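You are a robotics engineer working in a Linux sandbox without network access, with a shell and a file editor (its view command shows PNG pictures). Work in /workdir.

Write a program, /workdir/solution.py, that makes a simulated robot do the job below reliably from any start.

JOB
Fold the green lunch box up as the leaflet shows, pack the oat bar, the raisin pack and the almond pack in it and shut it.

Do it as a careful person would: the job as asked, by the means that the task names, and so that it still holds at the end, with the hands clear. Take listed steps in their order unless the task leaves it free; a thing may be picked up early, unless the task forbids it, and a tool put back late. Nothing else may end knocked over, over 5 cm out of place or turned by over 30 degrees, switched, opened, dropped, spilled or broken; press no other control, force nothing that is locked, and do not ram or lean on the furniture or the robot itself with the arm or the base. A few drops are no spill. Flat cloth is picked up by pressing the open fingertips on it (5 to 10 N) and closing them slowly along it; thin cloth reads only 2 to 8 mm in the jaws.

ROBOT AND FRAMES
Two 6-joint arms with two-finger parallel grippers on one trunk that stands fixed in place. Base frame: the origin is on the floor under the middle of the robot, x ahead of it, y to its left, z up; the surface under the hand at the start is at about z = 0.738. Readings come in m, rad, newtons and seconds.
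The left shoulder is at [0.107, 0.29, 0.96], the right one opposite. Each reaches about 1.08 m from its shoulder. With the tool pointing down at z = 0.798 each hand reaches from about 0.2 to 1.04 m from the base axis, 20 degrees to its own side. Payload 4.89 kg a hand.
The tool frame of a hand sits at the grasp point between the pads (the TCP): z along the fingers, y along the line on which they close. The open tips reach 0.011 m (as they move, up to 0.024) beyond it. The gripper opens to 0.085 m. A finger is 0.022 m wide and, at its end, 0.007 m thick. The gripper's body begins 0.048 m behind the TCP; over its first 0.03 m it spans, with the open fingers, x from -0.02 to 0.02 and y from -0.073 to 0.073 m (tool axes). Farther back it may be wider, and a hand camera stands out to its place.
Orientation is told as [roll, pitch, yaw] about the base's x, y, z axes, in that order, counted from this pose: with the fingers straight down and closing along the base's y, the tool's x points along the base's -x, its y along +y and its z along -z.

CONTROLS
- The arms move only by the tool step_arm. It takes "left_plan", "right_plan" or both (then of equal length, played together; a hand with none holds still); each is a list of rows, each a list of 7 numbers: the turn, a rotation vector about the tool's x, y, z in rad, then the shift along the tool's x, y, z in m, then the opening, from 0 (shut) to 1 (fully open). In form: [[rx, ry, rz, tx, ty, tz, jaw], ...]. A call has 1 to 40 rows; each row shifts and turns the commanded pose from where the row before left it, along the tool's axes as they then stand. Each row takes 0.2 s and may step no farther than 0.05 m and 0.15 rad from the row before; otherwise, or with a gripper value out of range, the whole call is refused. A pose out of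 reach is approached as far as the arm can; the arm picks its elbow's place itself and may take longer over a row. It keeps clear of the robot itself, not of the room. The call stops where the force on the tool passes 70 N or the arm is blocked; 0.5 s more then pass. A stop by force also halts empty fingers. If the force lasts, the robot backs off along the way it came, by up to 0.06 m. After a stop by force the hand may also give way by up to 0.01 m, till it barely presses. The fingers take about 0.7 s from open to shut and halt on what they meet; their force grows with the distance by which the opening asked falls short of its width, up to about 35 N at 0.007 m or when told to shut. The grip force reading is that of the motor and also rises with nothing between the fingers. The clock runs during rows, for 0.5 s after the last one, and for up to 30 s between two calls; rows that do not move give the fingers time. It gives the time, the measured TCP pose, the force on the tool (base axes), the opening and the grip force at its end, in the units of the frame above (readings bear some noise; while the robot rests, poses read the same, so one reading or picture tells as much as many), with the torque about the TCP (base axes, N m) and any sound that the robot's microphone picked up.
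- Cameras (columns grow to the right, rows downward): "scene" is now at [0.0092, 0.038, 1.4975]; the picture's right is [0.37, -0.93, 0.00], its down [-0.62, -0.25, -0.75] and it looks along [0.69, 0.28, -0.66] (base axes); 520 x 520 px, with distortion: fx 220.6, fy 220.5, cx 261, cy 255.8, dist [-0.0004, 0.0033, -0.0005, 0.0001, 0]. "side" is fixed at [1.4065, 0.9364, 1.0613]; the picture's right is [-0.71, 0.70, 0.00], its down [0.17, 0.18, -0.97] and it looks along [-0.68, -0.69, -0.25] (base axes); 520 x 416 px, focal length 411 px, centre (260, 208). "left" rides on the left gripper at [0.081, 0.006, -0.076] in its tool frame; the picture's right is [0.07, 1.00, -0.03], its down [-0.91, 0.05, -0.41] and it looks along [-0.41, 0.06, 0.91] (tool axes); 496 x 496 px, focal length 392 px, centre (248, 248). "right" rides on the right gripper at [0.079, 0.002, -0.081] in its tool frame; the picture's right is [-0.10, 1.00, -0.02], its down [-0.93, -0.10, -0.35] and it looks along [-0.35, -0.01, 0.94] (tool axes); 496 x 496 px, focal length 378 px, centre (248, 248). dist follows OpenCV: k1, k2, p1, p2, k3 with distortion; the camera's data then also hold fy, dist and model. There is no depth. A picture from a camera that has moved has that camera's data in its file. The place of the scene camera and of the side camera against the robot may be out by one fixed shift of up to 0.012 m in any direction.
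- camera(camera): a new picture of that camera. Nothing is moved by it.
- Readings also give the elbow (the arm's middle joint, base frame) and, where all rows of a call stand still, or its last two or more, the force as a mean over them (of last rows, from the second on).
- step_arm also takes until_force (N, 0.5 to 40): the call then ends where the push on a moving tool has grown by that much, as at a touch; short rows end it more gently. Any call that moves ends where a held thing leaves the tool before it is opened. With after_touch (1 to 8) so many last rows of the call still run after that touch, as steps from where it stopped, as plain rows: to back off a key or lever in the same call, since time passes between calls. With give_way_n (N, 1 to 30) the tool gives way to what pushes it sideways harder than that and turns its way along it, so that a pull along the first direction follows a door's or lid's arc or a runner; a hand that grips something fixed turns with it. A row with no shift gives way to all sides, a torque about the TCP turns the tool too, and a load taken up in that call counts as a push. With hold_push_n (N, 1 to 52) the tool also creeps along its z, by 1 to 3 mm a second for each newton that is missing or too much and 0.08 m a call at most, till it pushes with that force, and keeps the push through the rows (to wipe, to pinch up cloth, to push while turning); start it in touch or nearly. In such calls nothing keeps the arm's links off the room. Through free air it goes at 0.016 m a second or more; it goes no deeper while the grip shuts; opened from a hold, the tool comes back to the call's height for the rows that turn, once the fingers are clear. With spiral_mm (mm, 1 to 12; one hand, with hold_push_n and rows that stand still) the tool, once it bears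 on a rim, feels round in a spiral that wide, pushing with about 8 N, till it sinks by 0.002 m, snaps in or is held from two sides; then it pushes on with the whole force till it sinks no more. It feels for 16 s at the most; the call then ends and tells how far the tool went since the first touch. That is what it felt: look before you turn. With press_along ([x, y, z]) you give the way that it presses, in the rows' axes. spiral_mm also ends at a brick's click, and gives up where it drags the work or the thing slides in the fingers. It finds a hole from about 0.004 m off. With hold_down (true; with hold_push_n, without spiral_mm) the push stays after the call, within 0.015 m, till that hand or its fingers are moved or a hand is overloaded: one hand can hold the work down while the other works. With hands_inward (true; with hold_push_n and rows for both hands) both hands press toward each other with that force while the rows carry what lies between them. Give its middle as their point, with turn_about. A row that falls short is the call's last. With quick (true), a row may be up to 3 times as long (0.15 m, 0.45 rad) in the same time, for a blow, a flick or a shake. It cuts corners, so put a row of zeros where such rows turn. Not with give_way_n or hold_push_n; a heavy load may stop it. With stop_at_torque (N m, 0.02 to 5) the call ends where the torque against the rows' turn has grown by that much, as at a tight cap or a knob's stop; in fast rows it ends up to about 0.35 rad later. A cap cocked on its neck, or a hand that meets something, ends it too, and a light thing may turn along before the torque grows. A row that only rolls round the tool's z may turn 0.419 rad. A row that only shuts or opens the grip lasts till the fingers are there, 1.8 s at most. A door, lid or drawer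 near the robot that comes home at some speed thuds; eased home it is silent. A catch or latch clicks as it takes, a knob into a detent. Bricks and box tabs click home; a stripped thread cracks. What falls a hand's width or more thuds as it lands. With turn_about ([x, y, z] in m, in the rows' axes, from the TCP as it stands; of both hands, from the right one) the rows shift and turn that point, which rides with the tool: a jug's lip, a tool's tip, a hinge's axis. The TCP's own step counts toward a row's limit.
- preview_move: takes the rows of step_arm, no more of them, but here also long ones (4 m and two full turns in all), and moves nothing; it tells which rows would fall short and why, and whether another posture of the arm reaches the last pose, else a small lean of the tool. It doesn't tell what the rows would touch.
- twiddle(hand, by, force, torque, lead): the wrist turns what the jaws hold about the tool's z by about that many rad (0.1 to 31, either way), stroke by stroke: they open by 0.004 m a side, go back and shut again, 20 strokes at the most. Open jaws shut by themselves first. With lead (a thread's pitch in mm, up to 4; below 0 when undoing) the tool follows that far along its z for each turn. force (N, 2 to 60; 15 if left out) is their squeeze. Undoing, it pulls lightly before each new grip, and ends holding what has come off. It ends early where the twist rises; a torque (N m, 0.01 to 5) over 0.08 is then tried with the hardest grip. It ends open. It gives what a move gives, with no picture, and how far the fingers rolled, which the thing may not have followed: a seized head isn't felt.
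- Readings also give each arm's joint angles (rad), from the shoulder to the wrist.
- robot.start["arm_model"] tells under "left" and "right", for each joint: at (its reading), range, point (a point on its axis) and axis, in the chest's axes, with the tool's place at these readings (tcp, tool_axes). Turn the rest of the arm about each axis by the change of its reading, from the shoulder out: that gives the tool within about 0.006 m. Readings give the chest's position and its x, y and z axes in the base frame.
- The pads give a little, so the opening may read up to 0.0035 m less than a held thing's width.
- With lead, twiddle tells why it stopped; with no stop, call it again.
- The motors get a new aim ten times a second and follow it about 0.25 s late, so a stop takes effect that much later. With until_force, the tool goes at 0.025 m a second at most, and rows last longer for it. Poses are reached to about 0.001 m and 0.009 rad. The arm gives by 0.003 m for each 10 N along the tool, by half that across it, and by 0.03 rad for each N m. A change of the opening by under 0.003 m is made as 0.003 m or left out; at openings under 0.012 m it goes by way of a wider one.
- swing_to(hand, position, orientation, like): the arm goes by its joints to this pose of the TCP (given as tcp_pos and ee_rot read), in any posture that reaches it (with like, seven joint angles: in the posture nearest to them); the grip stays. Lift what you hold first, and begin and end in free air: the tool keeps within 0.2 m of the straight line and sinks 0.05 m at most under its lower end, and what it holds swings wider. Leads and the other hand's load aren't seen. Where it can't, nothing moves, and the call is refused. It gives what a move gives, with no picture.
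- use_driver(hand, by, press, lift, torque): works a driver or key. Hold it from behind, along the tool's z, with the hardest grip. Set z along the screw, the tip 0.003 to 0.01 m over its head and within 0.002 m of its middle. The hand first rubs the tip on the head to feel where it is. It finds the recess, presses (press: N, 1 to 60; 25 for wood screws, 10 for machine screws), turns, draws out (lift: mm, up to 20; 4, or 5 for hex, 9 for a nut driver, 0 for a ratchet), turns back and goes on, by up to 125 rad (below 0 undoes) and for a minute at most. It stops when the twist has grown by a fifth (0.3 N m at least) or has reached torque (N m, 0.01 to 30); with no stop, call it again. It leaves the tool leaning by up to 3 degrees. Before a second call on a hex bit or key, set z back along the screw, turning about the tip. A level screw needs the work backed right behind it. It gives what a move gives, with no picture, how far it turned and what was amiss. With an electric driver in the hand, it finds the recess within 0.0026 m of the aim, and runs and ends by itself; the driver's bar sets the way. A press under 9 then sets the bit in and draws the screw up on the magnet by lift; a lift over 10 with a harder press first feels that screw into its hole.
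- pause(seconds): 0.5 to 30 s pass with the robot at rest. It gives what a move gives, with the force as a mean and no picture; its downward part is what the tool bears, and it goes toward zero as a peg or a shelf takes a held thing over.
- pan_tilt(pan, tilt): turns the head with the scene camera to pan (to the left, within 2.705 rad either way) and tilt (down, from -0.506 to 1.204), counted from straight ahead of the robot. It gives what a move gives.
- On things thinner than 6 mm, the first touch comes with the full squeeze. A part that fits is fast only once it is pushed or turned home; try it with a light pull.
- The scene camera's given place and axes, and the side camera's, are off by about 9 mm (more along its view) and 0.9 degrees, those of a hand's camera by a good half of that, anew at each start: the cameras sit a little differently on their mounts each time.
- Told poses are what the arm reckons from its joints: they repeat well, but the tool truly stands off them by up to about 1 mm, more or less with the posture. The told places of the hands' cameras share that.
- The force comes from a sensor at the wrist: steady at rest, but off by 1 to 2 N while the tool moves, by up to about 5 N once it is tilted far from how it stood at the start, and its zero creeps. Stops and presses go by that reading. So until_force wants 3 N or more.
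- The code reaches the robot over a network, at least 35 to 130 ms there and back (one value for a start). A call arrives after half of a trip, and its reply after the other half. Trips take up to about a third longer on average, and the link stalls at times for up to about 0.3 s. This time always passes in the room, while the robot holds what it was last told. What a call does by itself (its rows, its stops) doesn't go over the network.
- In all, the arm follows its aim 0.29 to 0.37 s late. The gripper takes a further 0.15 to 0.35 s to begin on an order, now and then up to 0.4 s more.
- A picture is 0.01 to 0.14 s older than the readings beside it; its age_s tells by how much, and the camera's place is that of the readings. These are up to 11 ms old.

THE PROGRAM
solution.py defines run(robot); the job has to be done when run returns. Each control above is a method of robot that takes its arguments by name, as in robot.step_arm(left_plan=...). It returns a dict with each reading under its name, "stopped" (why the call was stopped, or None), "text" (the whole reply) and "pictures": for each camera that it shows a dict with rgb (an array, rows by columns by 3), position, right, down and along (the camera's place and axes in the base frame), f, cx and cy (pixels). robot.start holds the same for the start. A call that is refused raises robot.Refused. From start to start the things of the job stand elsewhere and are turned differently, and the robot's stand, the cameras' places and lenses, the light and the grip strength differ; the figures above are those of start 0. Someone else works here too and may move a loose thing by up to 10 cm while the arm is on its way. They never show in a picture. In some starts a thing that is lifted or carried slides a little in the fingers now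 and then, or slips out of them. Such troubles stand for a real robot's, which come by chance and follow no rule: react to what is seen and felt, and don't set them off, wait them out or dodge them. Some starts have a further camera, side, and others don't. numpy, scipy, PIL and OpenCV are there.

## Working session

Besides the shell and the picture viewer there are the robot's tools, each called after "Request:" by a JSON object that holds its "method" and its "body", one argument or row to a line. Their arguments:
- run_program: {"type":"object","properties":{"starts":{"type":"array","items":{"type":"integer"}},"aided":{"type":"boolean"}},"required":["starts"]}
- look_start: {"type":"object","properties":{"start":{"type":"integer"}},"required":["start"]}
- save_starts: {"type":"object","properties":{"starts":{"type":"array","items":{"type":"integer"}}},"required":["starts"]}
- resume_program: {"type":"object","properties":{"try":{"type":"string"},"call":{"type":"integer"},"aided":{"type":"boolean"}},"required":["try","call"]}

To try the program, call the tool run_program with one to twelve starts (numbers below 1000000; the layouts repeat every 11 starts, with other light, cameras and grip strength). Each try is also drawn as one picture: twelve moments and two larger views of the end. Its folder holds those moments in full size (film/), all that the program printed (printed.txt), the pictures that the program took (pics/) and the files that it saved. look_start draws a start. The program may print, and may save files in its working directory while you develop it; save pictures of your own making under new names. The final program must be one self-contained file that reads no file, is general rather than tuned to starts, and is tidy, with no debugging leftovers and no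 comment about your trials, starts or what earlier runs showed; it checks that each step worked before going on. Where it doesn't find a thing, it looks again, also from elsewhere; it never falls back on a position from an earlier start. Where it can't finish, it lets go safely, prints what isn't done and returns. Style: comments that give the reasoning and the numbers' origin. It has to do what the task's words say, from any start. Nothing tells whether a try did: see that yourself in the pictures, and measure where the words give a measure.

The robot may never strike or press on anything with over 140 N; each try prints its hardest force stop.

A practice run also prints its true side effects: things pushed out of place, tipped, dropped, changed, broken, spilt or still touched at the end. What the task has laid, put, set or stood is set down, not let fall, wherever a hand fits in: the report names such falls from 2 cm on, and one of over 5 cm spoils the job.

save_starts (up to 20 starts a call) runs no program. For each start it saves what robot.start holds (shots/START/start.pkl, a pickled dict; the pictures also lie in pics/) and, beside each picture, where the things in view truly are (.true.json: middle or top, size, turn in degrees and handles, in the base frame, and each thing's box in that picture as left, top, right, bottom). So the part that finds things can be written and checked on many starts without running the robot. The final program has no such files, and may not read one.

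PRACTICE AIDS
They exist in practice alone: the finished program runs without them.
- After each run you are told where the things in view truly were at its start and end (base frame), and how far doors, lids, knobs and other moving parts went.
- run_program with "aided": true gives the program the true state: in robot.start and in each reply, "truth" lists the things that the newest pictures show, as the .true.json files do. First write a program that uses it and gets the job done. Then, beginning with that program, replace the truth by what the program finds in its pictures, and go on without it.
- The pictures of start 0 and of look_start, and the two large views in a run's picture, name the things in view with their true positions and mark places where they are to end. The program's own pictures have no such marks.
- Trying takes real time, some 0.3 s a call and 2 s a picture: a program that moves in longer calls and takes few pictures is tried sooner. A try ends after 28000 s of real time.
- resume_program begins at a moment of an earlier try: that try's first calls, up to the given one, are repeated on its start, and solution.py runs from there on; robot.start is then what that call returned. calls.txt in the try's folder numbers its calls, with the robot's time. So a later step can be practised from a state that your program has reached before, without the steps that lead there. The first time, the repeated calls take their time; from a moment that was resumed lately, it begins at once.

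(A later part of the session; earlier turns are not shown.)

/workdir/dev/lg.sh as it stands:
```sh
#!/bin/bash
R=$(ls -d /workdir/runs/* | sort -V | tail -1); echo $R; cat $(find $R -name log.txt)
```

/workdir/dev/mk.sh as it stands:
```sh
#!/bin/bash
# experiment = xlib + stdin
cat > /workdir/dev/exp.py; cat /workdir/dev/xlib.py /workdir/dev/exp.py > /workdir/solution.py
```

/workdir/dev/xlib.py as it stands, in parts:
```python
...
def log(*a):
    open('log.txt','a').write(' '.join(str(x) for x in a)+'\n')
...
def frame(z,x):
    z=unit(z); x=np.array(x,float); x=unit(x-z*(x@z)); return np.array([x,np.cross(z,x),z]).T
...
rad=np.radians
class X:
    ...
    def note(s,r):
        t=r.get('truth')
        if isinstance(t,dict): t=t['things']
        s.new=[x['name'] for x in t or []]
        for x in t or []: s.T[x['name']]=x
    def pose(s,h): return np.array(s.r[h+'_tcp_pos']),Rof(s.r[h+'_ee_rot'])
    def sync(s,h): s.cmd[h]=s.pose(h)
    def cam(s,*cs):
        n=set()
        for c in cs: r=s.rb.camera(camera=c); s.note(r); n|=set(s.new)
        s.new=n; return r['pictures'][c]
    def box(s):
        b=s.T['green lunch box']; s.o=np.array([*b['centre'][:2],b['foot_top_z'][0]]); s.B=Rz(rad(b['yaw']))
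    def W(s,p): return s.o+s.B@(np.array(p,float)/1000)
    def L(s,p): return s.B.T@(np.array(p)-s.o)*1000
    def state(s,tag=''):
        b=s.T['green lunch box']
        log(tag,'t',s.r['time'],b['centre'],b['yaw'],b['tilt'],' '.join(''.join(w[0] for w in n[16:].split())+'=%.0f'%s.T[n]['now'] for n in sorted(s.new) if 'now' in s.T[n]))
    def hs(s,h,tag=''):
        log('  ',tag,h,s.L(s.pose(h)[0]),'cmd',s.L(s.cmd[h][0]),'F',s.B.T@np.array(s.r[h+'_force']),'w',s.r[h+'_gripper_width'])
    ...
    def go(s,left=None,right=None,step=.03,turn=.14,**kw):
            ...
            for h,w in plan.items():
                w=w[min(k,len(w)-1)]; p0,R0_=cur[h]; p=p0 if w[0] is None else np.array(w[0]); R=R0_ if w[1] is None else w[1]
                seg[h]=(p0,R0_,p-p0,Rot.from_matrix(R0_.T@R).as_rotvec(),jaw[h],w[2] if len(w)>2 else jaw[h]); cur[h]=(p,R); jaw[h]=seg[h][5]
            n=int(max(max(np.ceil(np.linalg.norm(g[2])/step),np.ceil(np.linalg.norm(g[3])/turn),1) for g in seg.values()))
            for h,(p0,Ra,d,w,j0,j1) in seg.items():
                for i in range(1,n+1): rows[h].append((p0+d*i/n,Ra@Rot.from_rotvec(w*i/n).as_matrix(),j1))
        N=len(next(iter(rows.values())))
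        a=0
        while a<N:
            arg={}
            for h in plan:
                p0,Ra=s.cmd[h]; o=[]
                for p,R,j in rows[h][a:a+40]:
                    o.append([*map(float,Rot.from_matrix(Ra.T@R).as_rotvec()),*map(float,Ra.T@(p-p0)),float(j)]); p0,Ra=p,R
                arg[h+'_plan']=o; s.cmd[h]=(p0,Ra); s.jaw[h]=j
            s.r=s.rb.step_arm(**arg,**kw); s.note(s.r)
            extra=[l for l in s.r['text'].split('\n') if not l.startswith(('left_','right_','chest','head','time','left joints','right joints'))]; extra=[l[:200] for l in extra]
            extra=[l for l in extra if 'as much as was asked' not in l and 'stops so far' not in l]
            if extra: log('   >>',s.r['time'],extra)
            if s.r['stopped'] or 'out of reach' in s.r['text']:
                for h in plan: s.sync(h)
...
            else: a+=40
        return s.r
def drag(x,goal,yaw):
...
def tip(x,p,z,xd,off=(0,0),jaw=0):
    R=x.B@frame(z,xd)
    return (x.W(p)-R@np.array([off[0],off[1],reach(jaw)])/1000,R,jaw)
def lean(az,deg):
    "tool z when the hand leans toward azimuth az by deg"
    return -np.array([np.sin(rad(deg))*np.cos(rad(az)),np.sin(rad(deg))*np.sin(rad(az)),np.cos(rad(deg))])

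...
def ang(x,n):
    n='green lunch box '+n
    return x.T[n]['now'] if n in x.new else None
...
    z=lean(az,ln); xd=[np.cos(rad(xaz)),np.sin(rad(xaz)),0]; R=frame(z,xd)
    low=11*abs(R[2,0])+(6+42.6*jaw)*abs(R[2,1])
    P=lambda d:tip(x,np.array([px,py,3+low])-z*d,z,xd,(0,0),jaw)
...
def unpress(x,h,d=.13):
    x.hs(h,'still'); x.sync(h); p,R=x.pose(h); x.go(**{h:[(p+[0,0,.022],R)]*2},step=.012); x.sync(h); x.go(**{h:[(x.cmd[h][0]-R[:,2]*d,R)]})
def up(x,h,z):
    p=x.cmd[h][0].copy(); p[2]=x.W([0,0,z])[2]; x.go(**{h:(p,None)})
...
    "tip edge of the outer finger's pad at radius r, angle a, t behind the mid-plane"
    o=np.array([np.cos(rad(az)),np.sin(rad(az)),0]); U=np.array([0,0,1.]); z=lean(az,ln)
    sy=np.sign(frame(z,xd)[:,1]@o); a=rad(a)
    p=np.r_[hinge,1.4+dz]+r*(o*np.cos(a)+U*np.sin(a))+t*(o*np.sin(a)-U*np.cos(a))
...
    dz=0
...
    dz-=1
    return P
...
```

```bash
cd /workdir && dev/lg.sh
```

```text
/workdir/runs/018_start0
   press right [35.3 11.8 24.6] cmd [35.3 12.3 29.3] F [ 3.7 -8.3 44.7] w 0.0
== lean 5 pre 5 table dz -0.6
pre ang -0.0 r 54.2 t -1.98 F [ -0.7 -12.    6.4] [559.   2. 738.]
5 ang 3.1 r 54.6 t -1.89 F [-2.  -7.1 -0.9] [561.   2. 738.]
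10 ang 7.5 r 54.3 t -2.04 F [-0.9 -9.1 -1.4] [561.   2. 738.]
wait ang 7.6 r 54.3 t -2.12 F [ 0.7 -7.2 -1.6] [561.   2. 738.]
== lean 1 pre 5 table dz 0.3
pre ang 0.0 r 54.3 t -2.07 F [ -0.5 -12.3   3.8] [562.   1. 738.]
   >> 85.3 ['stopped in row 2 (left hand): the held thing left the tool; the commanded pose is now the measured one']
5 ang 3.0 r 54.5 t -1.85 F [ 1.2 -2.1 -0.6] [562.   2. 738.]
10 ang 9.1 r 53.8 t -1.70 F [ -3.1 -11.9  -1.4] [562.   2. 738.]
wait ang 9.2 r 53.8 t -1.68 F [ -3.1 -11.9  -1.5] [562.   2. 738.]
== lean -3 pre 5 table dz 6.4
pre ang 1.3 r 49.7 t 3.31 F [ 0.5 -1.3  1.5] [562.   2. 738.]
5 ang 1.3 r 49.0 t 8.11 F [ 0.2 -0.4 -0.3] [562.   2. 738.]
10 ang 1.3 r 48.7 t 12.22 F [ 0.1  0.3 -0.1] [562.   2. 738.]
wait ang 1.3 r 49.0 t 12.81 F [0.8 0.3 0. ] [562.   2. 738.]
== lean 1 pre 9 table dz 0.8
   >> 106.6 ['stops so far: 1, the hardest at 70 N', 'stopped in row 8 (right hand): the force on the tool passed its limit at 70 N (the readings are from after the stop); the commanded pose is now the measured one']
pre ang 1.0 r 54.6 t -2.64 F [ 1.3 -2.2  3.2] [566.   1. 738.]
   >> 107.7 ['stops so far: 1, the hardest at 70 N']
5 ang 4.5 r 55.2 t -1.95 F [-1.  -3.  -1.3] [570.  -1. 738.]
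   >> 109.7 ['stops so far: 1, the hardest at 70 N']
10 ang 0.5 r 54.7 t 6.73 F [-0.2 -0.1 -0.3] [570.  -1. 738.]
wait ang 0.5 r 54.5 t 6.73 F [ 0.  -0.1 -0.4] [570.  -1. 738.]
   >> 113.5 ['stops so far: 1, the hardest at 70 N']
   >> 114.9 ['stops so far: 1, the hardest at 70 N']
   >> 116.2 ['stops so far: 1, the hardest at 70 N']
== lean -3 pre 9 table dz 7.1
   >> 118.5 ['stops so far: 1, the hardest at 70 N']
pre ang 0.5 r 44.1 t 3.65 F [ 0.7 -1.   1.8] [569.  -1. 738.]
   >> 119.5 ['stops so far: 1, the hardest at 70 N']
5 ang 0.5 r 44.2 t 8.73 F [ 0.1  0.1 -0.2] [569.  -1. 738.]
   >> 120.6 ['stops so far: 1, the hardest at 70 N']
10 ang 0.5 r 43.6 t 12.84 F [0.1 0.3 0.2] [569.  -1. 738.]
wait ang 0.5 r 43.7 t 12.74 F [0.2 0.3 0.1] [569.  -1. 738.]
   >> 124.4 ['stops so far: 1, the hardest at 70 N']
   >> 125.9 ['stops so far: 1, the hardest at 70 N']
   >> 127.9 ['stops so far: 1, the hardest at 70 N']
== lean 1 pre 11 table dz 0.4
   >> 130.2 ['stops so far: 1, the hardest at 70 N']
pre ang 0.0 r 54.8 t -2.18 F [ 0.1 -2.4  3. ] [580.  -2. 738.]
   >> 131.2 ['stops so far: 1, the hardest at 70 N']
5 ang 0.3 r 55.4 t 2.23 F [ 0.5  0.4 -0.2] [581.  -2. 738.]
   >> 132.3 ['stops so far: 1, the hardest at 70 N']
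10 ang 0.3 r 54.4 t 5.64 F [ 0.9  0.1 -0.1] [581.  -2. 738.]
   >> 133.4 ['stops so far: 1, the hardest at 70 N']
15 ang 0.3 r 54.8 t 9.74 F [ 0.5  0.4 -0.4] [581.  -2. 738.]
   >> 134.4 ['stops so far: 1, the hardest at 70 N']
20 ang 0.3 r 53.0 t 13.04 F [ 0.1 -0.2 -0.2] [581.  -2. 738.]
   >> 135.7 ['stops so far: 1, the hardest at 70 N']
30 ang 0.3 r 50.0 t 19.86 F [ 0.1  0.4 -0.2] [581.  -2. 738.]
   >> 137.2 ['stops so far: 1, the hardest at 70 N']
45 ang 0.3 r 43.9 t 29.39 F [0.6 0.3 0.1] [581.  -2. 738.]
   >> 138.7 ['stops so far: 1, the hardest at 70 N']
60 ang 0.3 r 34.7 t 36.54 F [0.3 0.  0.1] [581.  -2. 738.]
   >> 140.7 ['stops so far: 1, the hardest at 70 N']
rest ang 0.3 r 65.8 t 29.28 F [0.1 0.3 0.3] [581.  -2. 738.]
```

```bash
cd /workdir
python3 - <<'EOF'
s=open('/workdir/dev/xlib.py').read()
s=s.replace("""        for a in range(0,N,40):
            arg={}""","""        a=0
        while a<N:
            arg={}""")
s=s.replace("if 'as much as was asked' not in l]","if 'as much as was asked' not in l and 'stops so far' not in l]")
s=s.replace("""                for h in plan: s.sync(h)
                break
""","""                for h in plan: s.sync(h)
                if 'held thing left' not in s.r['text']: break
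                a+=int(s.r['text'].split('stopped in row ')[1].split()[0].strip(':'))-1
            else: a+=40
""")
s=s[:s.index('def press(')]+'''def press(x,h,px,py,az,ln,xaz,jaw=0,F=35,side=(0,0),high=130):
    z=lean(az,ln); xd=[np.cos(rad(xaz)),np.sin(rad(xaz)),0]; R=frame(z,xd)
    low=11*abs(R[2,0])+(6+42.6*jaw)*abs(R[2,1])
    P=lambda d:tip(x,np.array([px,py,3+low])-z*d,z,xd,(0,0),jaw)
    x.go(**{h:[P(high),P(12),P(6),P(1)]}); kw=dict(hold_push_n=F,press_along=list(-R[2]),hold_down=True)
    x.go(**{h:[(None,None)]*6},**kw); f=x.B.T@np.array(x.r[h+'_force'])
    d=x.B@np.r_[f[:2]+side,0]/5000
    x.go(**{h:[(x.cmd[h][0]+d,None)]*3},**kw); x.hs(h,('press',f))
def unpress(x,h,d=.13):
    x.hs(h,'still'); x.sync(h); p,R=x.pose(h); x.go(**{h:[(p+[0,0,.022],R)]*2},step=.012); x.sync(h); x.go(**{h:[(x.cmd[h][0]-R[:,2]*d,R)]})
def up(x,h,z):
    p=x.cmd[h][0].copy(); p[2]=x.W([0,0,z])[2]; x.go(**{h:(p,None)})
def padpose(x,hinge,az,xd,r,a,ln,t=0,dz=0,jaw=1):
    "tip edge of the outer finger's pad at radius r, angle a, t behind the mid-plane"
    o=np.array([np.cos(rad(az)),np.sin(rad(az)),0]); U=np.array([0,0,1.]); z=lean(az,ln)
    sy=np.sign(frame(z,xd)[:,1]@o); a=rad(a)
    p=np.r_[hinge,1.4+dz]+r*(o*np.cos(a)+U*np.sin(a))+t*(o*np.sin(a)-U*np.cos(a))
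    return tip(x,p,z,xd,(0,42.6*sy*jaw),jaw)
def bite(x,h,hinge,az,xd,L,pre,high=130,jaw=1,ln=4,deep=6):
    dz=0
    P=lambda r,a=0,l=ln,d=0:padpose(x,hinge,az,xd,r,a,l,1.4,d+dz,jaw)
    x.go(**{h:[P(L+7,d=high),P(L+7,d=8)]}); x.go(**{h:P(L+7,d=-6)},step=.002,until_force=3); dz=(x.pose(h)[0][2]-P(L+7)[0][2])*1000; log('table dz',round(dz,1))
    x.go(**{h:[P(L+7,d=-1.3),P(L-pre,d=-1.3),P(L-pre,d=-1.3),P(L-pre,d=-deep),P(L-pre,d=-deep)]},step=.003); x.hs(h,'deep')
    dz-=1
    return P
def arc(x,h,P,keys,stops,names,da=4):
    "keys: rows of (angle, radius, lean)"
    K=np.array(keys,float); Q=lambda a:P(np.interp(a,K[:,0],K[:,1]),a,np.interp(a,K[:,0],K[:,2]))
    for a0,a1 in zip(stops,stops[1:]):
        x.go(**{h:[Q(a) for a in np.linspace(a0,a1,2+int(abs(a1-a0)/da))]}); x.hs(h,(a1,[ang(x,n) for n in names]))
'''
open('/workdir/dev/xlib.py','w').write(s)
EOF
dev/mk.sh <<'EOF'
def run(robot):
    x=X(robot); x.box(); h='left'
    press(x,'right',45,-22,-55,42,-55,.8,35); x.box()
    N=['back wall','lid','tuck flap']
    P=bite(x,h,(-20,54),90,[-1,0,0],209,3.5)
    arc(x,h,P,[(0,205.5,4),(10,205,8),(25,204,20),(60,202,20),(90,196,10),(140,190,0)],[0,3,8,15,25,40,60,90,120,135,95],N,da=2.5)
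    up(x,'left',260); x.cam('scene','side'); x.state('rest')
    unpress(x,'right'); x.box()
    x.go(left=tip(x,[-100,-100,250],[0,0,-1],[-1,0,0],jaw=.7))
    press(x,'right',25,15,-15,25,-90,F=35,side=(0,-6)); x.box()
    P=bite(x,h,(-24,-54),-90,[-1,0,0],54.4,5,jaw=.7,ln=5)
    arc(x,h,P,[(0,49.4,5),(30,50,15),(60,50,20),(90,44,15),(125,44,15)],[0,10,20,40,60,90,121,80],['front wall'])
    up(x,'left',160); x.cam('scene','side'); x.state('rest')
EOF
```

```text
(no output)
```

Request:
{"method": "resume_program", "body": {
  "try": "015_start0",
  "call": 40,
  "aided": true
}}

```text
start 0: the program ran to its end; ended at 133 s after 39 calls; force stops 0; side effects: lunch box is still touched; picture: runs/019_start0/film.png
truly, at the start (base frame, m): green lunch box middle [0.788, 0.311, 0.739], turned -148.0 degrees; oat bar middle [1.1, 0.37, 0.746], turned -80.0 degrees; green lunch box inside top [0.79, 0.307, 0.741], turned -148.0 degrees; raisin pack middle [0.569, 0.049, 0.745], turned 63.0 degrees; almond pack middle [0.989, 0.563, 0.745], turned -96.0 degrees; green lunch box right front ear middle [0.652, 0.32, 0.739], turned to 0.0 degrees (shut 90.0, open 0.0); green lunch box right inner wall middle [0.636, 0.216, 0.739], turned to -0.0 degrees (shut 90.0, open 0.0); green lunch box right wall top middle [0.662, 0.232, 0.739], turned to -0.0 degrees (shut 90.0, open 0.0); green lunch box front wall middle [0.745, 0.38, 0.739], turned to -0.0 degrees (shut 90.0, open 0.0); green lunch box right outer wall middle [0.688, 0.248, 0.739], turned to 0.0 degrees (shut 90.0, open 0.0); green lunch box right back ear middle [0.737, 0.184, 0.739], turned to -0.0 degrees (shut 90.0, open 0.0); green lunch box right lid wing middle [0.79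, 0.12, 0.739], turned to 0.0 degrees (shut 90.0, open 0.0); green lunch box left front ear middle [0.84, 0.438, 0.739], turned to 0.0 degrees (shut 90.0, open 0.0)
truly, at the end (base frame, m): green lunch box middle [0.559, 0.002, 0.739], turned -93.0 degrees; oat bar middle [1.1, 0.37, 0.746], turned -80.0 degrees; green lunch box inside top [0.563, 0.002, 0.741], turned -93.0 degrees; raisin pack middle [0.501, -0.3, 0.745], turned 63.0 degrees; almond pack middle [0.989, 0.563, 0.745], turned -96.0 degrees; green lunch box back wall middle [0.641, -0.003, 0.739], turned to -0.0 degrees (shut 90.0, open 0.0); green lunch box right outer wall middle [0.552, -0.116, 0.739], turned to 0.0 degrees (shut 90.0, open 0.0); green lunch box front wall middle [0.488, 0.006, 0.76], turned to 49.5 degrees (shut 90.0, open 0.0); green lunch box right back ear middle [0.633, -0.113, 0.739], turned to 0.0 degrees (shut 90.0, open 0.0); green lunch box right front ear middle [0.482, -0.105, 0.759], turned to 0.0 degrees (shut 90.0, open 0.0); green lunch box right wall top middle [0.551, -0.147, 0.739], turned to -0.0 degrees (shut 90.0, open 0.0); green lunch box right inner wall middle [0.549, -0.177, 0.739], turned to -0.0 degrees (shut 90.0, open 0.0); green lunch box lid middle [0.72, -0.007, 0.742], turned to 2.9 degrees (shut 90.0, open 0.0); green lunch box left outer wall middle [0.566, 0.12, 0.739], turned to 0.0 degrees (shut 90.0, open 0.0); green lunch box left back ear middle [0.646, 0.108, 0.739], turned to 0.1 degrees (shut 90.0, open 0.0); green lunch box right lid wing middle [0.715, -0.107, 0.742], turned to 0.0 degrees (shut 90.0, open 0.0)
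truly, parts that move: green lunch box right front ear turns from 90 (shut) to 0 (open) degrees: 0 at the start, 0 to 0.1 on the way, 0 at the end; green lunch box right inner wall turns from 90 (shut) to 0 (open) degrees: -0 at the start, -0 to -0 on the way, -0 at the end; green lunch box right wall top turns from 90 (shut) to 0 (open) degrees: -0 at the start, -0 to -0 on the way, -0 at the end; green lunch box front wall turns from 90 (shut) to 0 (open) degrees: -0 at the start, -0 to 94.2 on the way, 49.5 at the end; green lunch box right outer wall turns from 90 (shut) to 0 (open) degrees: 0 at the start, 0 to 0 on the way, 0 at the end; green lunch box right back ear turns from 90 (shut) to 0 (open) degrees: -0 at the start, -0 to 0.1 on the way, 0 at the end; green lunch box right lid wing turns from 90 (shut) to 0 (open) degrees: 0 at the start, 0 to 0 on the way, 0 at the end; green lunch box left front ear turns from 90 (shut) to 0 (open) degrees: 0 at the start, 0 to 0.1 on the way, 0.1 at the end
```

```bash
cd /workdir && dev/lg.sh
```

```text
/workdir/runs/019_start0
   ('press', array([-0.8, -2.7, 33.8])) right [ 51.6 -31.8  21. ] cmd [ 51.7 -32.4  23.7] F [-0.4 -2.4 35.6] w 0.0708
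table dz -0.7
   deep left [-20.1 220.   12.6] cmd [-20.  217.8   7.2] F [-0.6  4.6  9.2] w 0.0856
   (3, [1.4, 2.0, 0.2]) left [-20.4 219.9  24.4] cmd [-20.  217.7  23.8] F [-1.3  6.4  0. ] w 0.0856
   (8, [3.2, 5.3, 2.1]) left [-20.9 218.7  43.2] cmd [-20.  216.4  43.1] F [-0.5  6.7  0. ] w 0.0856
   (15, [7.3, 9.1, 3.2]) left [-20.8 214.4  71.9] cmd [-20.  212.7  70.9] F [-1.3  4.4  0.1] w 0.0852
   (25, [13.0, 13.7, 4.7]) left [-20.1 205.1 110.1] cmd [-20.  203.2 109.5] F [0.  3.8 0.5] w 0.0852
   (40, [0.2, 2.7, 0.4]) left [-20. 175. 154.] cmd [-20.  174.2 154.1] F [ 0.4 -0.5  0. ] w 0.0852
   (60, [0.2, 2.7, None]) left [-20.6 120.7 198.5] cmd [-20.  119.9 198.8] F [ 0.4 -0.5  0.1] w 0.0852
   (90, [0.1, None, None]) left [-21.2  16.4 214.6] cmd [-20.   15.4 213.9] F [ 0.7  0.2 -0.6] w 0.0852
   (120, [0.1, None, None]) left [-21.5 -81.3 181.9] cmd [-20.  -82.7 180.9] F [0.1 0.8 0.4] w 0.0852
   (135, [0.1, None, None]) left [ -21.9 -121.   148.8] cmd [ -20.  -122.2  147.2] F [0.3 0.8 0.4] w 0.0852
   (95, [0.1, None, None]) left [-21.3  -0.4 212.5] cmd [-20.  -2. 212.] F [ 0.4 -0.4 -0.4] w 0.0852
rest t 97.3 [0.559, 0.002, 0.739] -93.0 0 bw=0 fw=0 lbe=0 lfe=0 low=0 l=3 rbe=0 rfe=0 riw=-0 row=0 rwt=-0
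   still right [ 51.4 -32.   20.9] cmd [ 51.7 -32.4  23.7] F [-1.1 -3.2 35.5] w 0.0708
   >> 98.6 ['stopped in row 3 (right hand): the held thing left the tool; the commanded pose is now the measured one']
   ('press', array([ 2.9, -6.8, 34.6])) right [35.4 12.3 25. ] cmd [35.8  9.7 29.3] F [ 0.6  2.  33.7] w 0.0
table dz -0.5
   deep left [-24.  -78.9  20. ] cmd [-24.  -75.4  15.1] F [ -1.9 -12.   14.6] w 0.062
   (10, [6.7]) left [-23.9 -80.   28.8] cmd [-24.  -76.4  30.3] F [-0.9 -9.7 -1.5] w 0.0608
   (20, [15.6]) left [-24.4 -79.8  38.8] cmd [-24.  -75.9  40.3] F [-0.5 -9.9 -1.9] w 0.0608
   (40, [34.6]) left [-24.3 -73.5  57.3] cmd [-24.  -70.1  57.8] F [ -1.3 -10.    1.5] w 0.0612
   (60, [54.6]) left [-24.5 -61.9  72.5] cmd [-24.  -58.7  70.6] F [-0.5 -8.7  5.8] w 0.0608
   (90, [94.2]) left [-23.6 -32.1  71.7] cmd [-24.  -31.5  70. ] F [ 0.1 -1.2  4.7] w 0.0616
   (121, [49.5]) left [-23.9  -8.7  64.3] cmd [-24.   -8.7  64.5] F [-0.   0.8  0.2] w 0.0592
   (80, [49.5]) left [-24.3 -39.7  71.8] cmd [-24.  -40.3  71.8] F [-0.4  1.3  0. ] w 0.0592
rest t 133.2 [0.559, 0.002, 0.739] -93.0 0 bw=-0 fw=50 lbe=0 low=0 l=3 rbe=0 rfe=0 riw=-0 rlw=0 row=0 rwt=-0
```

```bash
cd /workdir && tail -3 runs/019_start0/calls.txt; cat >> dev/xlib.py <<'EOF'
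TIPV=np.array([(a,b*s,c) for a in(11,-11) for s in(1,-1) for b,c in((7,0),(13,-5))])
def against(x,p,n,z,xd):
    "shut fingertip laid against the face through p whose outward normal is n"
    n=np.array(n,float); return tip(x,np.array(p)+n*(-(TIPV@frame(z,xd).T@n)).max(),z,xd)
def face(hinge,az,r,a):
    o=np.array([np.cos(rad(az)),np.sin(rad(az)),0]); U=np.array([0,0,1.]); a=rad(a); n=o*np.sin(a)-U*np.cos(a)
    return np.r_[hinge,1.4]+r*(o*np.cos(a)+U*np.sin(a))+1.4*n,n
EOF
dev/mk.sh <<'EOF'
def run(robot):
    x=X(robot); x.cam('scene'); x.box(); h='left'
    P=lambda a:against(x,*face((-40,-54),-90,42,a),lean(-90,np.interp(a,[40,120],[35,10])),[-1,0,0])
    p,R,j=P(30); x.go(left=[(p+x.B@[0,-.03,.1],R,0),(p+x.B@[0,-.03,0],R,0),P(30)])
    a0=30
    for A,dw in((80,0),(100,0),(100,10),(100,0),(120,0),(135,0),(150,0),(150,10)):
        x.go(left=[P(a) for a in np.linspace(a0,A,12)]); x.hs(h,(A,ang(x,'front wall')))
        if dw: x.r=robot.pause(seconds=dw); x.note(x.r); x.hs(h,('dwell',ang(x,'front wall')))
        a0=A-65 if A>90 else 35
        x.go(left=[P(a) for a in np.linspace(A,a0,12)]); log('rest',ang(x,'front wall'))
    x.r=robot.pause(seconds=20); x.note(x.r); log('rest',ang(x,'front wall'))
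EOF
```

```text
77 133.2 s step_arm
78 133.2 s camera
79 133.3 s camera
```

Request:
{"method": "resume_program", "body": {
  "try": "019_start0",
  "call": 77,
  "aided": true
}}

```text
start 0: the program ran to its end; ended at 227 s after 21 calls; force stops 0; side effects: lunch box is still touched; picture: runs/020_start0/film.png
truly, at the start (base frame, m): green lunch box middle [0.788, 0.311, 0.739], turned -148.0 degrees; oat bar middle [1.1, 0.37, 0.746], turned -80.0 degrees; green lunch box inside top [0.79, 0.307, 0.741], turned -148.0 degrees; raisin pack middle [0.569, 0.049, 0.745], turned 63.0 degrees; almond pack middle [0.989, 0.563, 0.745], turned -96.0 degrees; green lunch box right front ear middle [0.652, 0.32, 0.739], turned to 0.0 degrees (shut 90.0, open 0.0); green lunch box right inner wall middle [0.636, 0.216, 0.739], turned to -0.0 degrees (shut 90.0, open 0.0); green lunch box right wall top middle [0.662, 0.232, 0.739], turned to -0.0 degrees (shut 90.0, open 0.0); green lunch box front wall middle [0.745, 0.38, 0.739], turned to -0.0 degrees (shut 90.0, open 0.0); green lunch box right outer wall middle [0.688, 0.248, 0.739], turned to 0.0 degrees (shut 90.0, open 0.0); green lunch box right back ear middle [0.737, 0.184, 0.739], turned to -0.0 degrees (shut 90.0, open 0.0); green lunch box right lid wing middle [0.79, 0.12, 0.739], turned to 0.0 degrees (shut 90.0, open 0.0); green lunch box left front ear middle [0.84, 0.438, 0.739], turned to 0.0 degrees (shut 90.0, open 0.0)
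truly, at the end (base frame, m): green lunch box middle [0.559, 0.002, 0.739], turned -93.0 degrees; oat bar middle [1.1, 0.37, 0.746], turned -80.0 degrees; green lunch box inside top [0.563, 0.002, 0.741], turned -93.0 degrees; raisin pack middle [0.501, -0.3, 0.745], turned 63.0 degrees; almond pack middle [0.989, 0.563, 0.745], turned -96.0 degrees; green lunch box front wall middle [0.503, 0.005, 0.766], turned to 85.8 degrees (shut 90.0, open 0.0); green lunch box back wall middle [0.641, -0.003, 0.739], turned to -0.0 degrees (shut 90.0, open 0.0); green lunch box left front ear middle [0.506, 0.116, 0.765], turned to -9.8 degrees (shut 90.0, open 0.0); green lunch box right outer wall middle [0.552, -0.116, 0.739], turned to 0.0 degrees (shut 90.0, open 0.0); green lunch box right back ear middle [0.633, -0.114, 0.739], turned to 0.0 degrees (shut 90.0, open 0.0); green lunch box right front ear middle [0.493, -0.105, 0.765], turned to -9.8 degrees (shut 90.0, open 0.0); green lunch box right wall top middle [0.55, -0.147, 0.739], turned to -0.0 degrees (shut 90.0, open 0.0); green lunch box left outer wall middle [0.566, 0.12, 0.739], turned to 0.0 degrees (shut 90.0, open 0.0); green lunch box right inner wall middle [0.549, -0.177, 0.739], turned to -0.0 degrees (shut 90.0, open 0.0); green lunch box left wall top middle [0.568, 0.151, 0.739], turned to -0.0 degrees (shut 90.0, open 0.0); green lunch box lid middle [0.72, -0.008, 0.742], turned to 2.9 degrees (shut 90.0, open 0.0)
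truly, parts that move: green lunch box right front ear turns from 90 (shut) to 0 (open) degrees: 0 at the start, -22.3 to 0.1 on the way, -9.8 at the end; green lunch box right inner wall turns from 90 (shut) to 0 (open) degrees: -0 at the start, -0 to -0 on the way, -0 at the end; green lunch box right wall top turns from 90 (shut) to 0 (open) degrees: -0 at the start, -0 to -0 on the way, -0 at the end; green lunch box front wall turns from 90 (shut) to 0 (open) degrees: -0 at the start, -0 to 144.3 on the way, 85.8 at the end; green lunch box right outer wall turns from 90 (shut) to 0 (open) degrees: 0 at the start, 0 to 0 on the way, 0 at the end; green lunch box right back ear turns from 90 (shut) to 0 (open) degrees: -0 at the start, -0 to 0.1 on the way, 0 at the end; green lunch box right lid wing turns from 90 (shut) to 0 (open) degrees: 0 at the start, 0 to 0 on the way, 0 at the end; green lunch box left front ear turns from 90 (shut) to 0 (open) degrees: 0 at the start, -22.3 to 0.1 on the way, -9.8 at the end
```

```bash
cd /workdir && dev/lg.sh
```

```text
/workdir/runs/020_start0
   (80, 78.1) left [-39.3 -83.2  62.4] cmd [-40.  -83.3  62.8] F [-0.9 -0.1  0. ] w 0.0
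rest 49.5
   (100, 96.9) left [-39.5 -64.2  67. ] cmd [-40.  -64.1  67.8] F [ 0.5 -2.7 -0.4] w 0.0
rest 50.8
   (100, 97.2) left [-39.6 -63.7  67.3] cmd [-40.  -64.1  67.8] F [ 0.6 -2.4 -1.2] w 0.0
   ('dwell', 97.2) left [-39.7 -63.6  67.4] cmd [-40.  -64.1  67.8] F [ 0.3 -2.5 -1.2] w 0.0
rest 54.3
   (100, 96.9) left [-39.8 -64.2  67. ] cmd [-40.  -64.1  67.8] F [ 0.2 -2.6 -0.4] w 0.0
rest 54.3
   (120, 116.5) left [-39.9 -44.4  65.9] cmd [-40.  -44.2  65.6] F [-0.9 -2.8  0. ] w 0.0
rest 60.4
   (135, 131.8) left [-39.5 -32.5  58.9] cmd [-40.  -32.3  58.7] F [ 0.9 -3.1  1.9] w 0.0
rest 67.8
   (150, 142.6) left [-39.4 -25.5  51.8] cmd [-40.  -23.7  49.4] F [ 0.  -8.1  9.3] w 0.0
rest 83.3
   (150, 142.8) left [-39.5 -25.4  51.9] cmd [-40.  -23.7  49.4] F [-0.9 -8.   7.8] w 0.0
   ('dwell', 144.3) left [-39.6 -24.6  51.2] cmd [-40.  -23.7  49.4] F [-0.5 -6.6  5.8] w 0.0
rest 85.9
rest 85.8
```

```bash
cd /workdir
dev/mk.sh <<'EOF'
def run(robot):
    x=X(robot); x.cam('scene'); x.box(); h='left'
    def P(e,r=38):
        e=rad(e); n=np.array([-np.sin(e),-np.cos(e),0]); p=np.array([-87.6,-55,8])+r*np.array([-np.cos(e),np.sin(e),0])+1.4*n
        return against(x,p,n,lean(180,12),[-1,0,0])
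    N=lambda:(ang(x,'left front ear'),ang(x,'front wall'))
    up(x,h,130); p,R,j=P(-35); x.go(left=[(p+[0,0,.09],R,0),P(-35)])
    a0=-35
    for A,dw in((30,0),(60,0),(90,0),(120,0),(135,0),(150,0),(165,0),(178,0),(195,0),(195,20)):
        x.go(left=[P(a) for a in np.linspace(a0,A,12)]); x.hs(h,(A,N()))
        if dw: x.r=robot.pause(seconds=dw); x.note(x.r); x.hs(h,('dwell',N()))
        a0=A*.45-15
        x.go(left=[P(a) for a in np.linspace(A,a0,12)]); log('rest',N())
    up(x,h,130); x.cam('left','scene')
EOF
tail -1 runs/020_start0/calls.txt
```

```text
98 226.7 s pause
```

Request:
{"method": "resume_program", "body": {
  "try": "020_start0",
  "call": 98,
  "aided": true
}}

```text
start 0: the program ran to its end; ended at 314 s after 27 calls; force stops 0; side effects: lunch box is still touched; picture: runs/021_start0/film.png
truly, at the start (base frame, m): green lunch box middle [0.788, 0.311, 0.739], turned -148.0 degrees; oat bar middle [1.1, 0.37, 0.746], turned -80.0 degrees; green lunch box inside top [0.79, 0.307, 0.741], turned -148.0 degrees; raisin pack middle [0.569, 0.049, 0.745], turned 63.0 degrees; almond pack middle [0.989, 0.563, 0.745], turned -96.0 degrees; green lunch box right front ear middle [0.652, 0.32, 0.739], turned to 0.0 degrees (shut 90.0, open 0.0); green lunch box right inner wall middle [0.636, 0.216, 0.739], turned to -0.0 degrees (shut 90.0, open 0.0); green lunch box right wall top middle [0.662, 0.232, 0.739], turned to -0.0 degrees (shut 90.0, open 0.0); green lunch box front wall middle [0.745, 0.38, 0.739], turned to -0.0 degrees (shut 90.0, open 0.0); green lunch box right outer wall middle [0.688, 0.248, 0.739], turned to 0.0 degrees (shut 90.0, open 0.0); green lunch box right back ear middle [0.737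, 0.184, 0.739], turned to -0.0 degrees (shut 90.0, open 0.0); green lunch box right lid wing middle [0.79, 0.12, 0.739], turned to 0.0 degrees (shut 90.0, open 0.0); green lunch box left front ear middle [0.84, 0.438, 0.739], turned to 0.0 degrees (shut 90.0, open 0.0)
truly, at the end (base frame, m): green lunch box middle [0.559, 0.002, 0.739], turned -93.0 degrees; oat bar middle [1.1, 0.37, 0.746], turned -80.0 degrees; green lunch box inside top [0.563, 0.002, 0.741], turned -93.0 degrees; raisin pack middle [0.501, -0.3, 0.745], turned 63.0 degrees; almond pack middle [0.989, 0.563, 0.745], turned -96.0 degrees; green lunch box back wall middle [0.64, -0.003, 0.739], turned to 0.0 degrees (shut 90.0, open 0.0); green lunch box front wall middle [0.495, 0.006, 0.764], turned to 68.9 degrees (shut 90.0, open 0.0); green lunch box right outer wall middle [0.552, -0.116, 0.739], turned to 0.0 degrees (shut 90.0, open 0.0); green lunch box right back ear middle [0.632, -0.113, 0.739], turned to 0.0 degrees (shut 90.0, open 0.0); green lunch box left front ear middle [0.522, 0.086, 0.772], turned to 103.6 degrees (shut 90.0, open 0.0); green lunch box right front ear middle [0.487, -0.105, 0.762], turned to -6.9 degrees (shut 90.0, open 0.0); green lunch box right wall top middle [0.55, -0.147, 0.739], turned to -0.0 degrees (shut 90.0, open 0.0); green lunch box left outer wall middle [0.566, 0.12, 0.739], turned to 0.0 degrees (shut 90.0, open 0.0); green lunch box left wall top middle [0.568, 0.151, 0.739], turned to -0.0 degrees (shut 90.0, open 0.0); green lunch box left inner wall middle [0.569, 0.181, 0.739], turned to 0.0 degrees (shut 90.0, open 0.0); green lunch box right inner wall middle [0.548, -0.177, 0.739], turned to -0.0 degrees (shut 90.0, open 0.0)
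truly, parts that move: green lunch box right front ear turns from 90 (shut) to 0 (open) degrees: 0 at the start, -22.3 to 0 on the way, -6.9 at the end; green lunch box right inner wall turns from 90 (shut) to 0 (open) degrees: -0 at the start, -0 to -0 on the way, -0 at the end; green lunch box right wall top turns from 90 (shut) to 0 (open) degrees: -0 at the start, -0 to -0 on the way, -0 at the end; green lunch box front wall turns from 90 (shut) to 0 (open) degrees: -0 at the start, -0 to 144.3 on the way, 68.9 at the end; green lunch box right outer wall turns from 90 (shut) to 0 (open) degrees: 0 at the start, 0 to 0 on the way, 0 at the end; green lunch box right back ear turns from 90 (shut) to 0 (open) degrees: -0 at the start, -0 to -0 on the way, 0 at the end; green lunch box right lid wing turns from 90 (shut) to 0 (open) degrees: 0 at the start, 0 to 0 on the way, 0 at the end; green lunch box left front ear turns from 90 (shut) to 0 (open) degrees: 0 at the start, -22.3 to 172 on the way, 103.6 at the end
```

```bash
cd /workdir && dev/lg.sh
```

```text
/workdir/runs/021_start0
   (30, (24.6, 89.1)) left [-134.2  -50.9   31.2] cmd [-134.3  -51.2   31.6] F [ 0.5 -1.2  0.4] w 0.0
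rest (8.9, 85.9)
   (60, (54.0, 87.5)) left [-126.1  -30.3   31.6] cmd [-125.7  -30.2   31.6] F [-0.6 -0.7  0.8] w 0.0
rest (25.1, 85.9)
   (90, (90.1, 85.9)) left [-105.1  -16.5   31.3] cmd [-104.8  -17.    31.6] F [-1.1 -0.6  0.5] w 0.0
rest (44.5, 83.7)
   (120, (115.2, 83.2)) left [-88.5 -13.7  31.5] cmd [-87.7 -13.9  31.6] F [-1.3  0.3  0.1] w 0.0
rest (58.3, 82.4)
   (135, (128.4, 83.4)) left [-78.7 -15.   32.6] cmd [-78.1 -15.8  31.6] F [-1.7  0.8  2.1] w 0.0
rest (65.5, 83.1)
   (150, (149.2, 84.0)) left [-68.3 -20.1  32.6] cmd [-68.5 -20.8  31.6] F [-1.4  0.8  2.8] w 0.0
rest (76.2, 82.6)
   (165, (160.5, 76.6)) left [-60.8 -29.1  32.2] cmd [-60.2 -29.3  31.6] F [-1.6  0.7  3.5] w 0.0
rest (83.6, 76.0)
   (178, (169.9, 68.6)) left [-55.  -38.9  31.3] cmd [-55.2 -39.   31.6] F [-0.2  1.4  0.9] w 0.0
rest (90.0, 69.5)
   (195, (172.0, 48.9)) left [-52.3 -46.4  33.1] cmd [-51.5 -48.4  31.6] F [-2.8  5.   4. ] w 0.0
rest (95.5, 69.7)
   (195, (172.0, 47.4)) left [-52.2 -46.4  32.4] cmd [-51.5 -48.4  31.6] F [-3.2  5.5  2.6] w 0.0
   ('dwell', (172.0, 47.1)) left [-52.  -46.8  32.4] cmd [-51.5 -48.4  31.6] F [-2.8  5.   3.2] w 0.0
rest (103.6, 68.9)
```

```bash
cd /workdir
dev/mk.sh <<'EOF'
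def run(robot):
    x=X(robot); x.cam('scene'); x.box(); h='left'
    def P(e,r=40):
        e=rad(e); n=-np.array([-np.sin(e),-np.cos(e),0]); p=np.array([-87.6,-60,24])+r*np.array([-np.cos(e),np.sin(e),0])+1.4*n
        return against(x,p,n,lean(180,0),[-1,0,0])
    N=lambda:(ang(x,'left front ear'),ang(x,'front wall'))
    p,R,j=P(115); x.go(left=[(p+[0,0,.09],R,0),P(115)])
    for A in(95,80,60,40):
        x.go(left=[P(a) for a in np.linspace(115,A,8)]); x.hs(h,(A,N()))
        x.go(left=[P(a) for a in np.linspace(A,115,8)]); log('rest',N())
    up(x,h,110)
    N=['left outer wall','left wall top','left inner wall','left front ear','front wall']
    P=bite(x,h,(-90.7,0),180,[0,-1,0],115.8,5,high=100)
    arc(x,h,P,[(0,110.8,4),(10,110,8),(25,109,15),(60,108,15)],[0,5,10,20,30,40,50,10],N,da=3)
    x.go(left=[P(125,10,15)]); x.cam('scene','left'); x.state('rest')
EOF
tail -1 runs/021_start0/calls.txt
```

```text
125 313.8 s camera
```

Request:
{"method": "resume_program", "body": {
  "try": "021_start0",
  "call": 123,
  "aided": true
}}

```text
start 0: the program ran to its end; ended at 357 s after 24 calls; force stops 0; side effects: lunch box is still touched; picture: runs/022_start0/film.png
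truly, at the start (base frame, m): green lunch box middle [0.788, 0.311, 0.739], turned -148.0 degrees; oat bar middle [1.1, 0.37, 0.746], turned -80.0 degrees; green lunch box inside top [0.79, 0.307, 0.741], turned -148.0 degrees; raisin pack middle [0.569, 0.049, 0.745], turned 63.0 degrees; almond pack middle [0.989, 0.563, 0.745], turned -96.0 degrees; green lunch box right front ear middle [0.652, 0.32, 0.739], turned to 0.0 degrees (shut 90.0, open 0.0); green lunch box right inner wall middle [0.636, 0.216, 0.739], turned to -0.0 degrees (shut 90.0, open 0.0); green lunch box right wall top middle [0.662, 0.232, 0.739], turned to -0.0 degrees (shut 90.0, open 0.0); green lunch box front wall middle [0.745, 0.38, 0.739], turned to -0.0 degrees (shut 90.0, open 0.0); green lunch box right outer wall middle [0.688, 0.248, 0.739], turned to 0.0 degrees (shut 90.0, open 0.0); green lunch box right back ear middle [0.737, 0.184, 0.739], turned to -0.0 degrees (shut 90.0, open 0.0); green lunch box right lid wing middle [0.79, 0.12, 0.739], turned to 0.0 degrees (shut 90.0, open 0.0); green lunch box left front ear middle [0.84, 0.438, 0.739], turned to 0.0 degrees (shut 90.0, open 0.0)
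truly, at the end (base frame, m): green lunch box middle [0.559, 0.002, 0.739], turned -93.0 degrees; oat bar middle [1.1, 0.37, 0.746], turned -80.0 degrees; green lunch box inside top [0.563, 0.002, 0.741], turned -93.0 degrees; raisin pack middle [0.501, -0.3, 0.745], turned 63.0 degrees; almond pack middle [0.989, 0.563, 0.745], turned -96.0 degrees; green lunch box left inner wall middle [0.569, 0.181, 0.74], turned to -1.6 degrees (shut 90.0, open 0.0); green lunch box left wall top middle [0.567, 0.151, 0.74], turned to 1.2 degrees (shut 90.0, open 0.0); green lunch box left outer wall middle [0.566, 0.12, 0.739], turned to 0.5 degrees (shut 90.0, open 0.0); green lunch box back wall middle [0.64, -0.003, 0.739], turned to 0.0 degrees (shut 90.0, open 0.0); green lunch box front wall middle [0.496, 0.006, 0.765], turned to 70.3 degrees (shut 90.0, open 0.0); green lunch box right outer wall middle [0.552, -0.116, 0.739], turned to 0.0 degrees (shut 90.0, open 0.0); green lunch box left front ear middle [0.523, 0.096, 0.772], turned to 80.3 degrees (shut 90.0, open 0.0); green lunch box right back ear middle [0.632, -0.114, 0.739], turned to 0.0 degrees (shut 90.0, open 0.0); green lunch box right front ear middle [0.487, -0.105, 0.763], turned to -6.9 degrees (shut 90.0, open 0.0); green lunch box left back ear middle [0.645, 0.108, 0.739], turned to 0.1 degrees (shut 90.0, open 0.0); green lunch box right wall top middle [0.55, -0.147, 0.739], turned to -0.0 degrees (shut 90.0, open 0.0)
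truly, parts that move: green lunch box right front ear turns from 90 (shut) to 0 (open) degrees: 0 at the start, -9.8 to 0 on the way, -6.9 at the end; green lunch box right inner wall turns from 90 (shut) to 0 (open) degrees: -0 at the start, -0 to -0 on the way, -0 at the end; green lunch box right wall top turns from 90 (shut) to 0 (open) degrees: -0 at the start, -0 to -0 on the way, -0 at the end; green lunch box front wall turns from 90 (shut) to 0 (open) degrees: -0 at the start, -0 to 89.1 on the way, 70.3 at the end; green lunch box right outer wall turns from 90 (shut) to 0 (open) degrees: 0 at the start, 0 to 0 on the way, 0 at the end; green lunch box right back ear turns from 90 (shut) to 0 (open) degrees: -0 at the start, -0 to -0 on the way, 0 at the end; green lunch box right lid wing turns from 90 (shut) to 0 (open) degrees: 0 at the start, 0 to 0 on the way, 0 at the end; green lunch box left front ear turns from 90 (shut) to 0 (open) degrees: 0 at the start, -9.8 to 172 on the way, 80.3 at the end
```

```bash
cd /workdir && dev/lg.sh
```

```text
/workdir/runs/022_start0
   (95, (95.8, 69.0)) left [-70.4 -21.5  48.1] cmd [-70.7 -21.3  48.1] F [0.5 0.4 0.4] w 0.0
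rest (95.7, 69.0)
   (80, (83.1, 69.9)) left [-80.1 -18.2  47.9] cmd [-80.3 -18.1  48.1] F [0.5 0.4 0.4] w 0.0
rest (83.9, 69.9)
   (60, (65.7, 70.2)) left [-92.3 -16.9  47.6] cmd [-92.5 -16.6  48.1] F [0.7 0.4 0.1] w 0.0
rest (83.9, 70.2)
   (40, (48.2, 70.3)) left [-105.9  -20.2   48.2] cmd [-106.4  -20.2   48.1] F [0.3 1.  0.6] w 0.0
rest (80.3, 70.3)
table dz -0.2
   deep left [-163.4    0.4   12.2] cmd [-159.8    0.     7.7] F [-8.7 -2.  11.5] w 0.0856
   (5, [-0.0, 4.9, 5.1, 80.3, 70.3]) left [-163.1    0.7   24.3] cmd [-159.6   -0.    23.8] F [-9.8  0.7  0.8] w 0.0856
   (10, [0.4, 9.5, 9.4, 80.3, 70.3]) left [-161.2    0.4   34.8] cmd [-158.6    0.    34.7] F [-7.1 -0.6  1.2] w 0.0856
   (20, [7.3, 12.5, 11.9, 80.3, 70.3]) left [-156.9    0.4   56.5] cmd [-154.8   -0.    56.3] F [-4.2  0.4  1.8] w 0.0852
   (30, [13.5, 16.4, 14.4, 80.3, 70.3]) left [-148.9   -0.1   74.7] cmd [-147.4   -0.    75. ] F [-3.  -0.6  1.8] w 0.0852
   (40, [0.5, 1.2, -1.6, 80.3, 70.3]) left [-136.7   -0.1   90.7] cmd [-136.5   -0.    90.5] F [0.5 0.  0.1] w 0.0852
   (50, [0.5, 1.2, -1.6, 80.3, 70.3]) left [-123.1   -0.   104.1] cmd [-123.1    0.   103.9] F [-0.   0.5  0.5] w 0.0852
   (10, [0.5, 1.2, -1.6, 80.3, 70.3]) left [-159.2    0.8   35.3] cmd [-158.6    0.    34.7] F [0.2 0.1 0.9] w 0.0852
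rest t 357.2 [0.559, 0.002, 0.739] -93.0 0 bw=0 fw=70 lbe=0 lfe=80 liw=-2 low=0 lwt=1 rbe=0 rfe=-7 row=0 rwt=-0
```

```bash
cd /workdir
cat >> dev/xlib.py <<'EOF'
def raise_edge(x,h,hinge,az,xd,L,names,high=100):
    P=bite(x,h,hinge,az,xd,L,5,high=high,jaw=.7,ln=5,deep=1.3)
    arc(x,h,P,[(0,L-5,5),(30,L-4.4,15),(62,L-4.4,20)],[0,62],names)
    x.go(**{h:[P(L-3,a,20) for a in(55,48,41,34,27)]+[P(L+6,27,20)]}); log('raised',[ang(x,n) for n in names])
def sweeper(x,hinge,az,xd,L,leans,jaw=.5,deep=12):
    def P(a,out=0,L=L):
        ln=np.interp(a,*leans); Lr=L(a) if callable(L) else L
        if a<90-ln:
            p,R,j=padpose(x,hinge,az,xd,Lr+out,a,ln,1.4,0,jaw); return p+R[:,2]*deep/1000,R,j
        return padpose(x,hinge,az,xd,Lr-deep+out,a,ln,1.4,0,jaw)
    return P
def sweep(x,h,P,stops,names,da=5):
    for a0,a1 in zip(stops,stops[1:]):
        x.go(**{h:[P(a) for a in np.linspace(a0,a1,2+int(abs(a1-a0)/da))]}); x.hs(h,(a1,[ang(x,n) for n in names]))
def dwell(x,t): x.r=x.rb.pause(seconds=t); x.note(x.r)
EOF
dev/mk.sh <<'EOF'
def run(robot):
    x=X(robot); x.box(); h='left'
    press(x,'right',25,140,-15,25,-90,F=35,side=(0,6)); x.box()
    N=['back wall','lid','tuck flap','left back ear']
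    raise_edge(x,h,(-20,213.6),90,[-1,0,0],49.4,N)
    unpress(x,'right'); x.box()
    press(x,'right',112,-22,-10,50,-90,F=25); x.box()
    P=sweeper(x,(-10,54),90,[-1,0,0],lambda a:np.interp(a,[5,25],[203,194]),([60,120],[20,0]),jaw=.6)
    x.go(left=[P(5.5,10)]); sweep(x,h,P,[5.5,15,30,60,90,120,140,150,158],N,da=3)
    x.cam('scene','side'); dwell(x,30)
    sweep(x,h,P,[158,70],N,da=4); up(x,h,260); x.cam('scene'); x.state('back')
    unpress(x,'right'); x.box()
    x.go(left=tip(x,[-100,-100,250],[0,0,-1],[-1,0,0],jaw=.7))
    press(x,'right',25,10,-20,28,-90,F=35,side=(0,-6)); x.box()
    N=['front wall','left front ear']
    raise_edge(x,h,(-24,-54),-90,[-1,0,0],54.4,N)
    P=sweeper(x,(-35,-54),-90,[-1,0,0],53,([60,150],[20,30]),jaw=.5)
    x.go(left=[P(22,8)]); sweep(x,h,P,[22,60,100,140,150],N); dwell(x,30); sweep(x,h,P,[150,60],N); up(x,h,130); x.cam('scene','side'); x.state('front')
EOF
```

```text
(no output)
```

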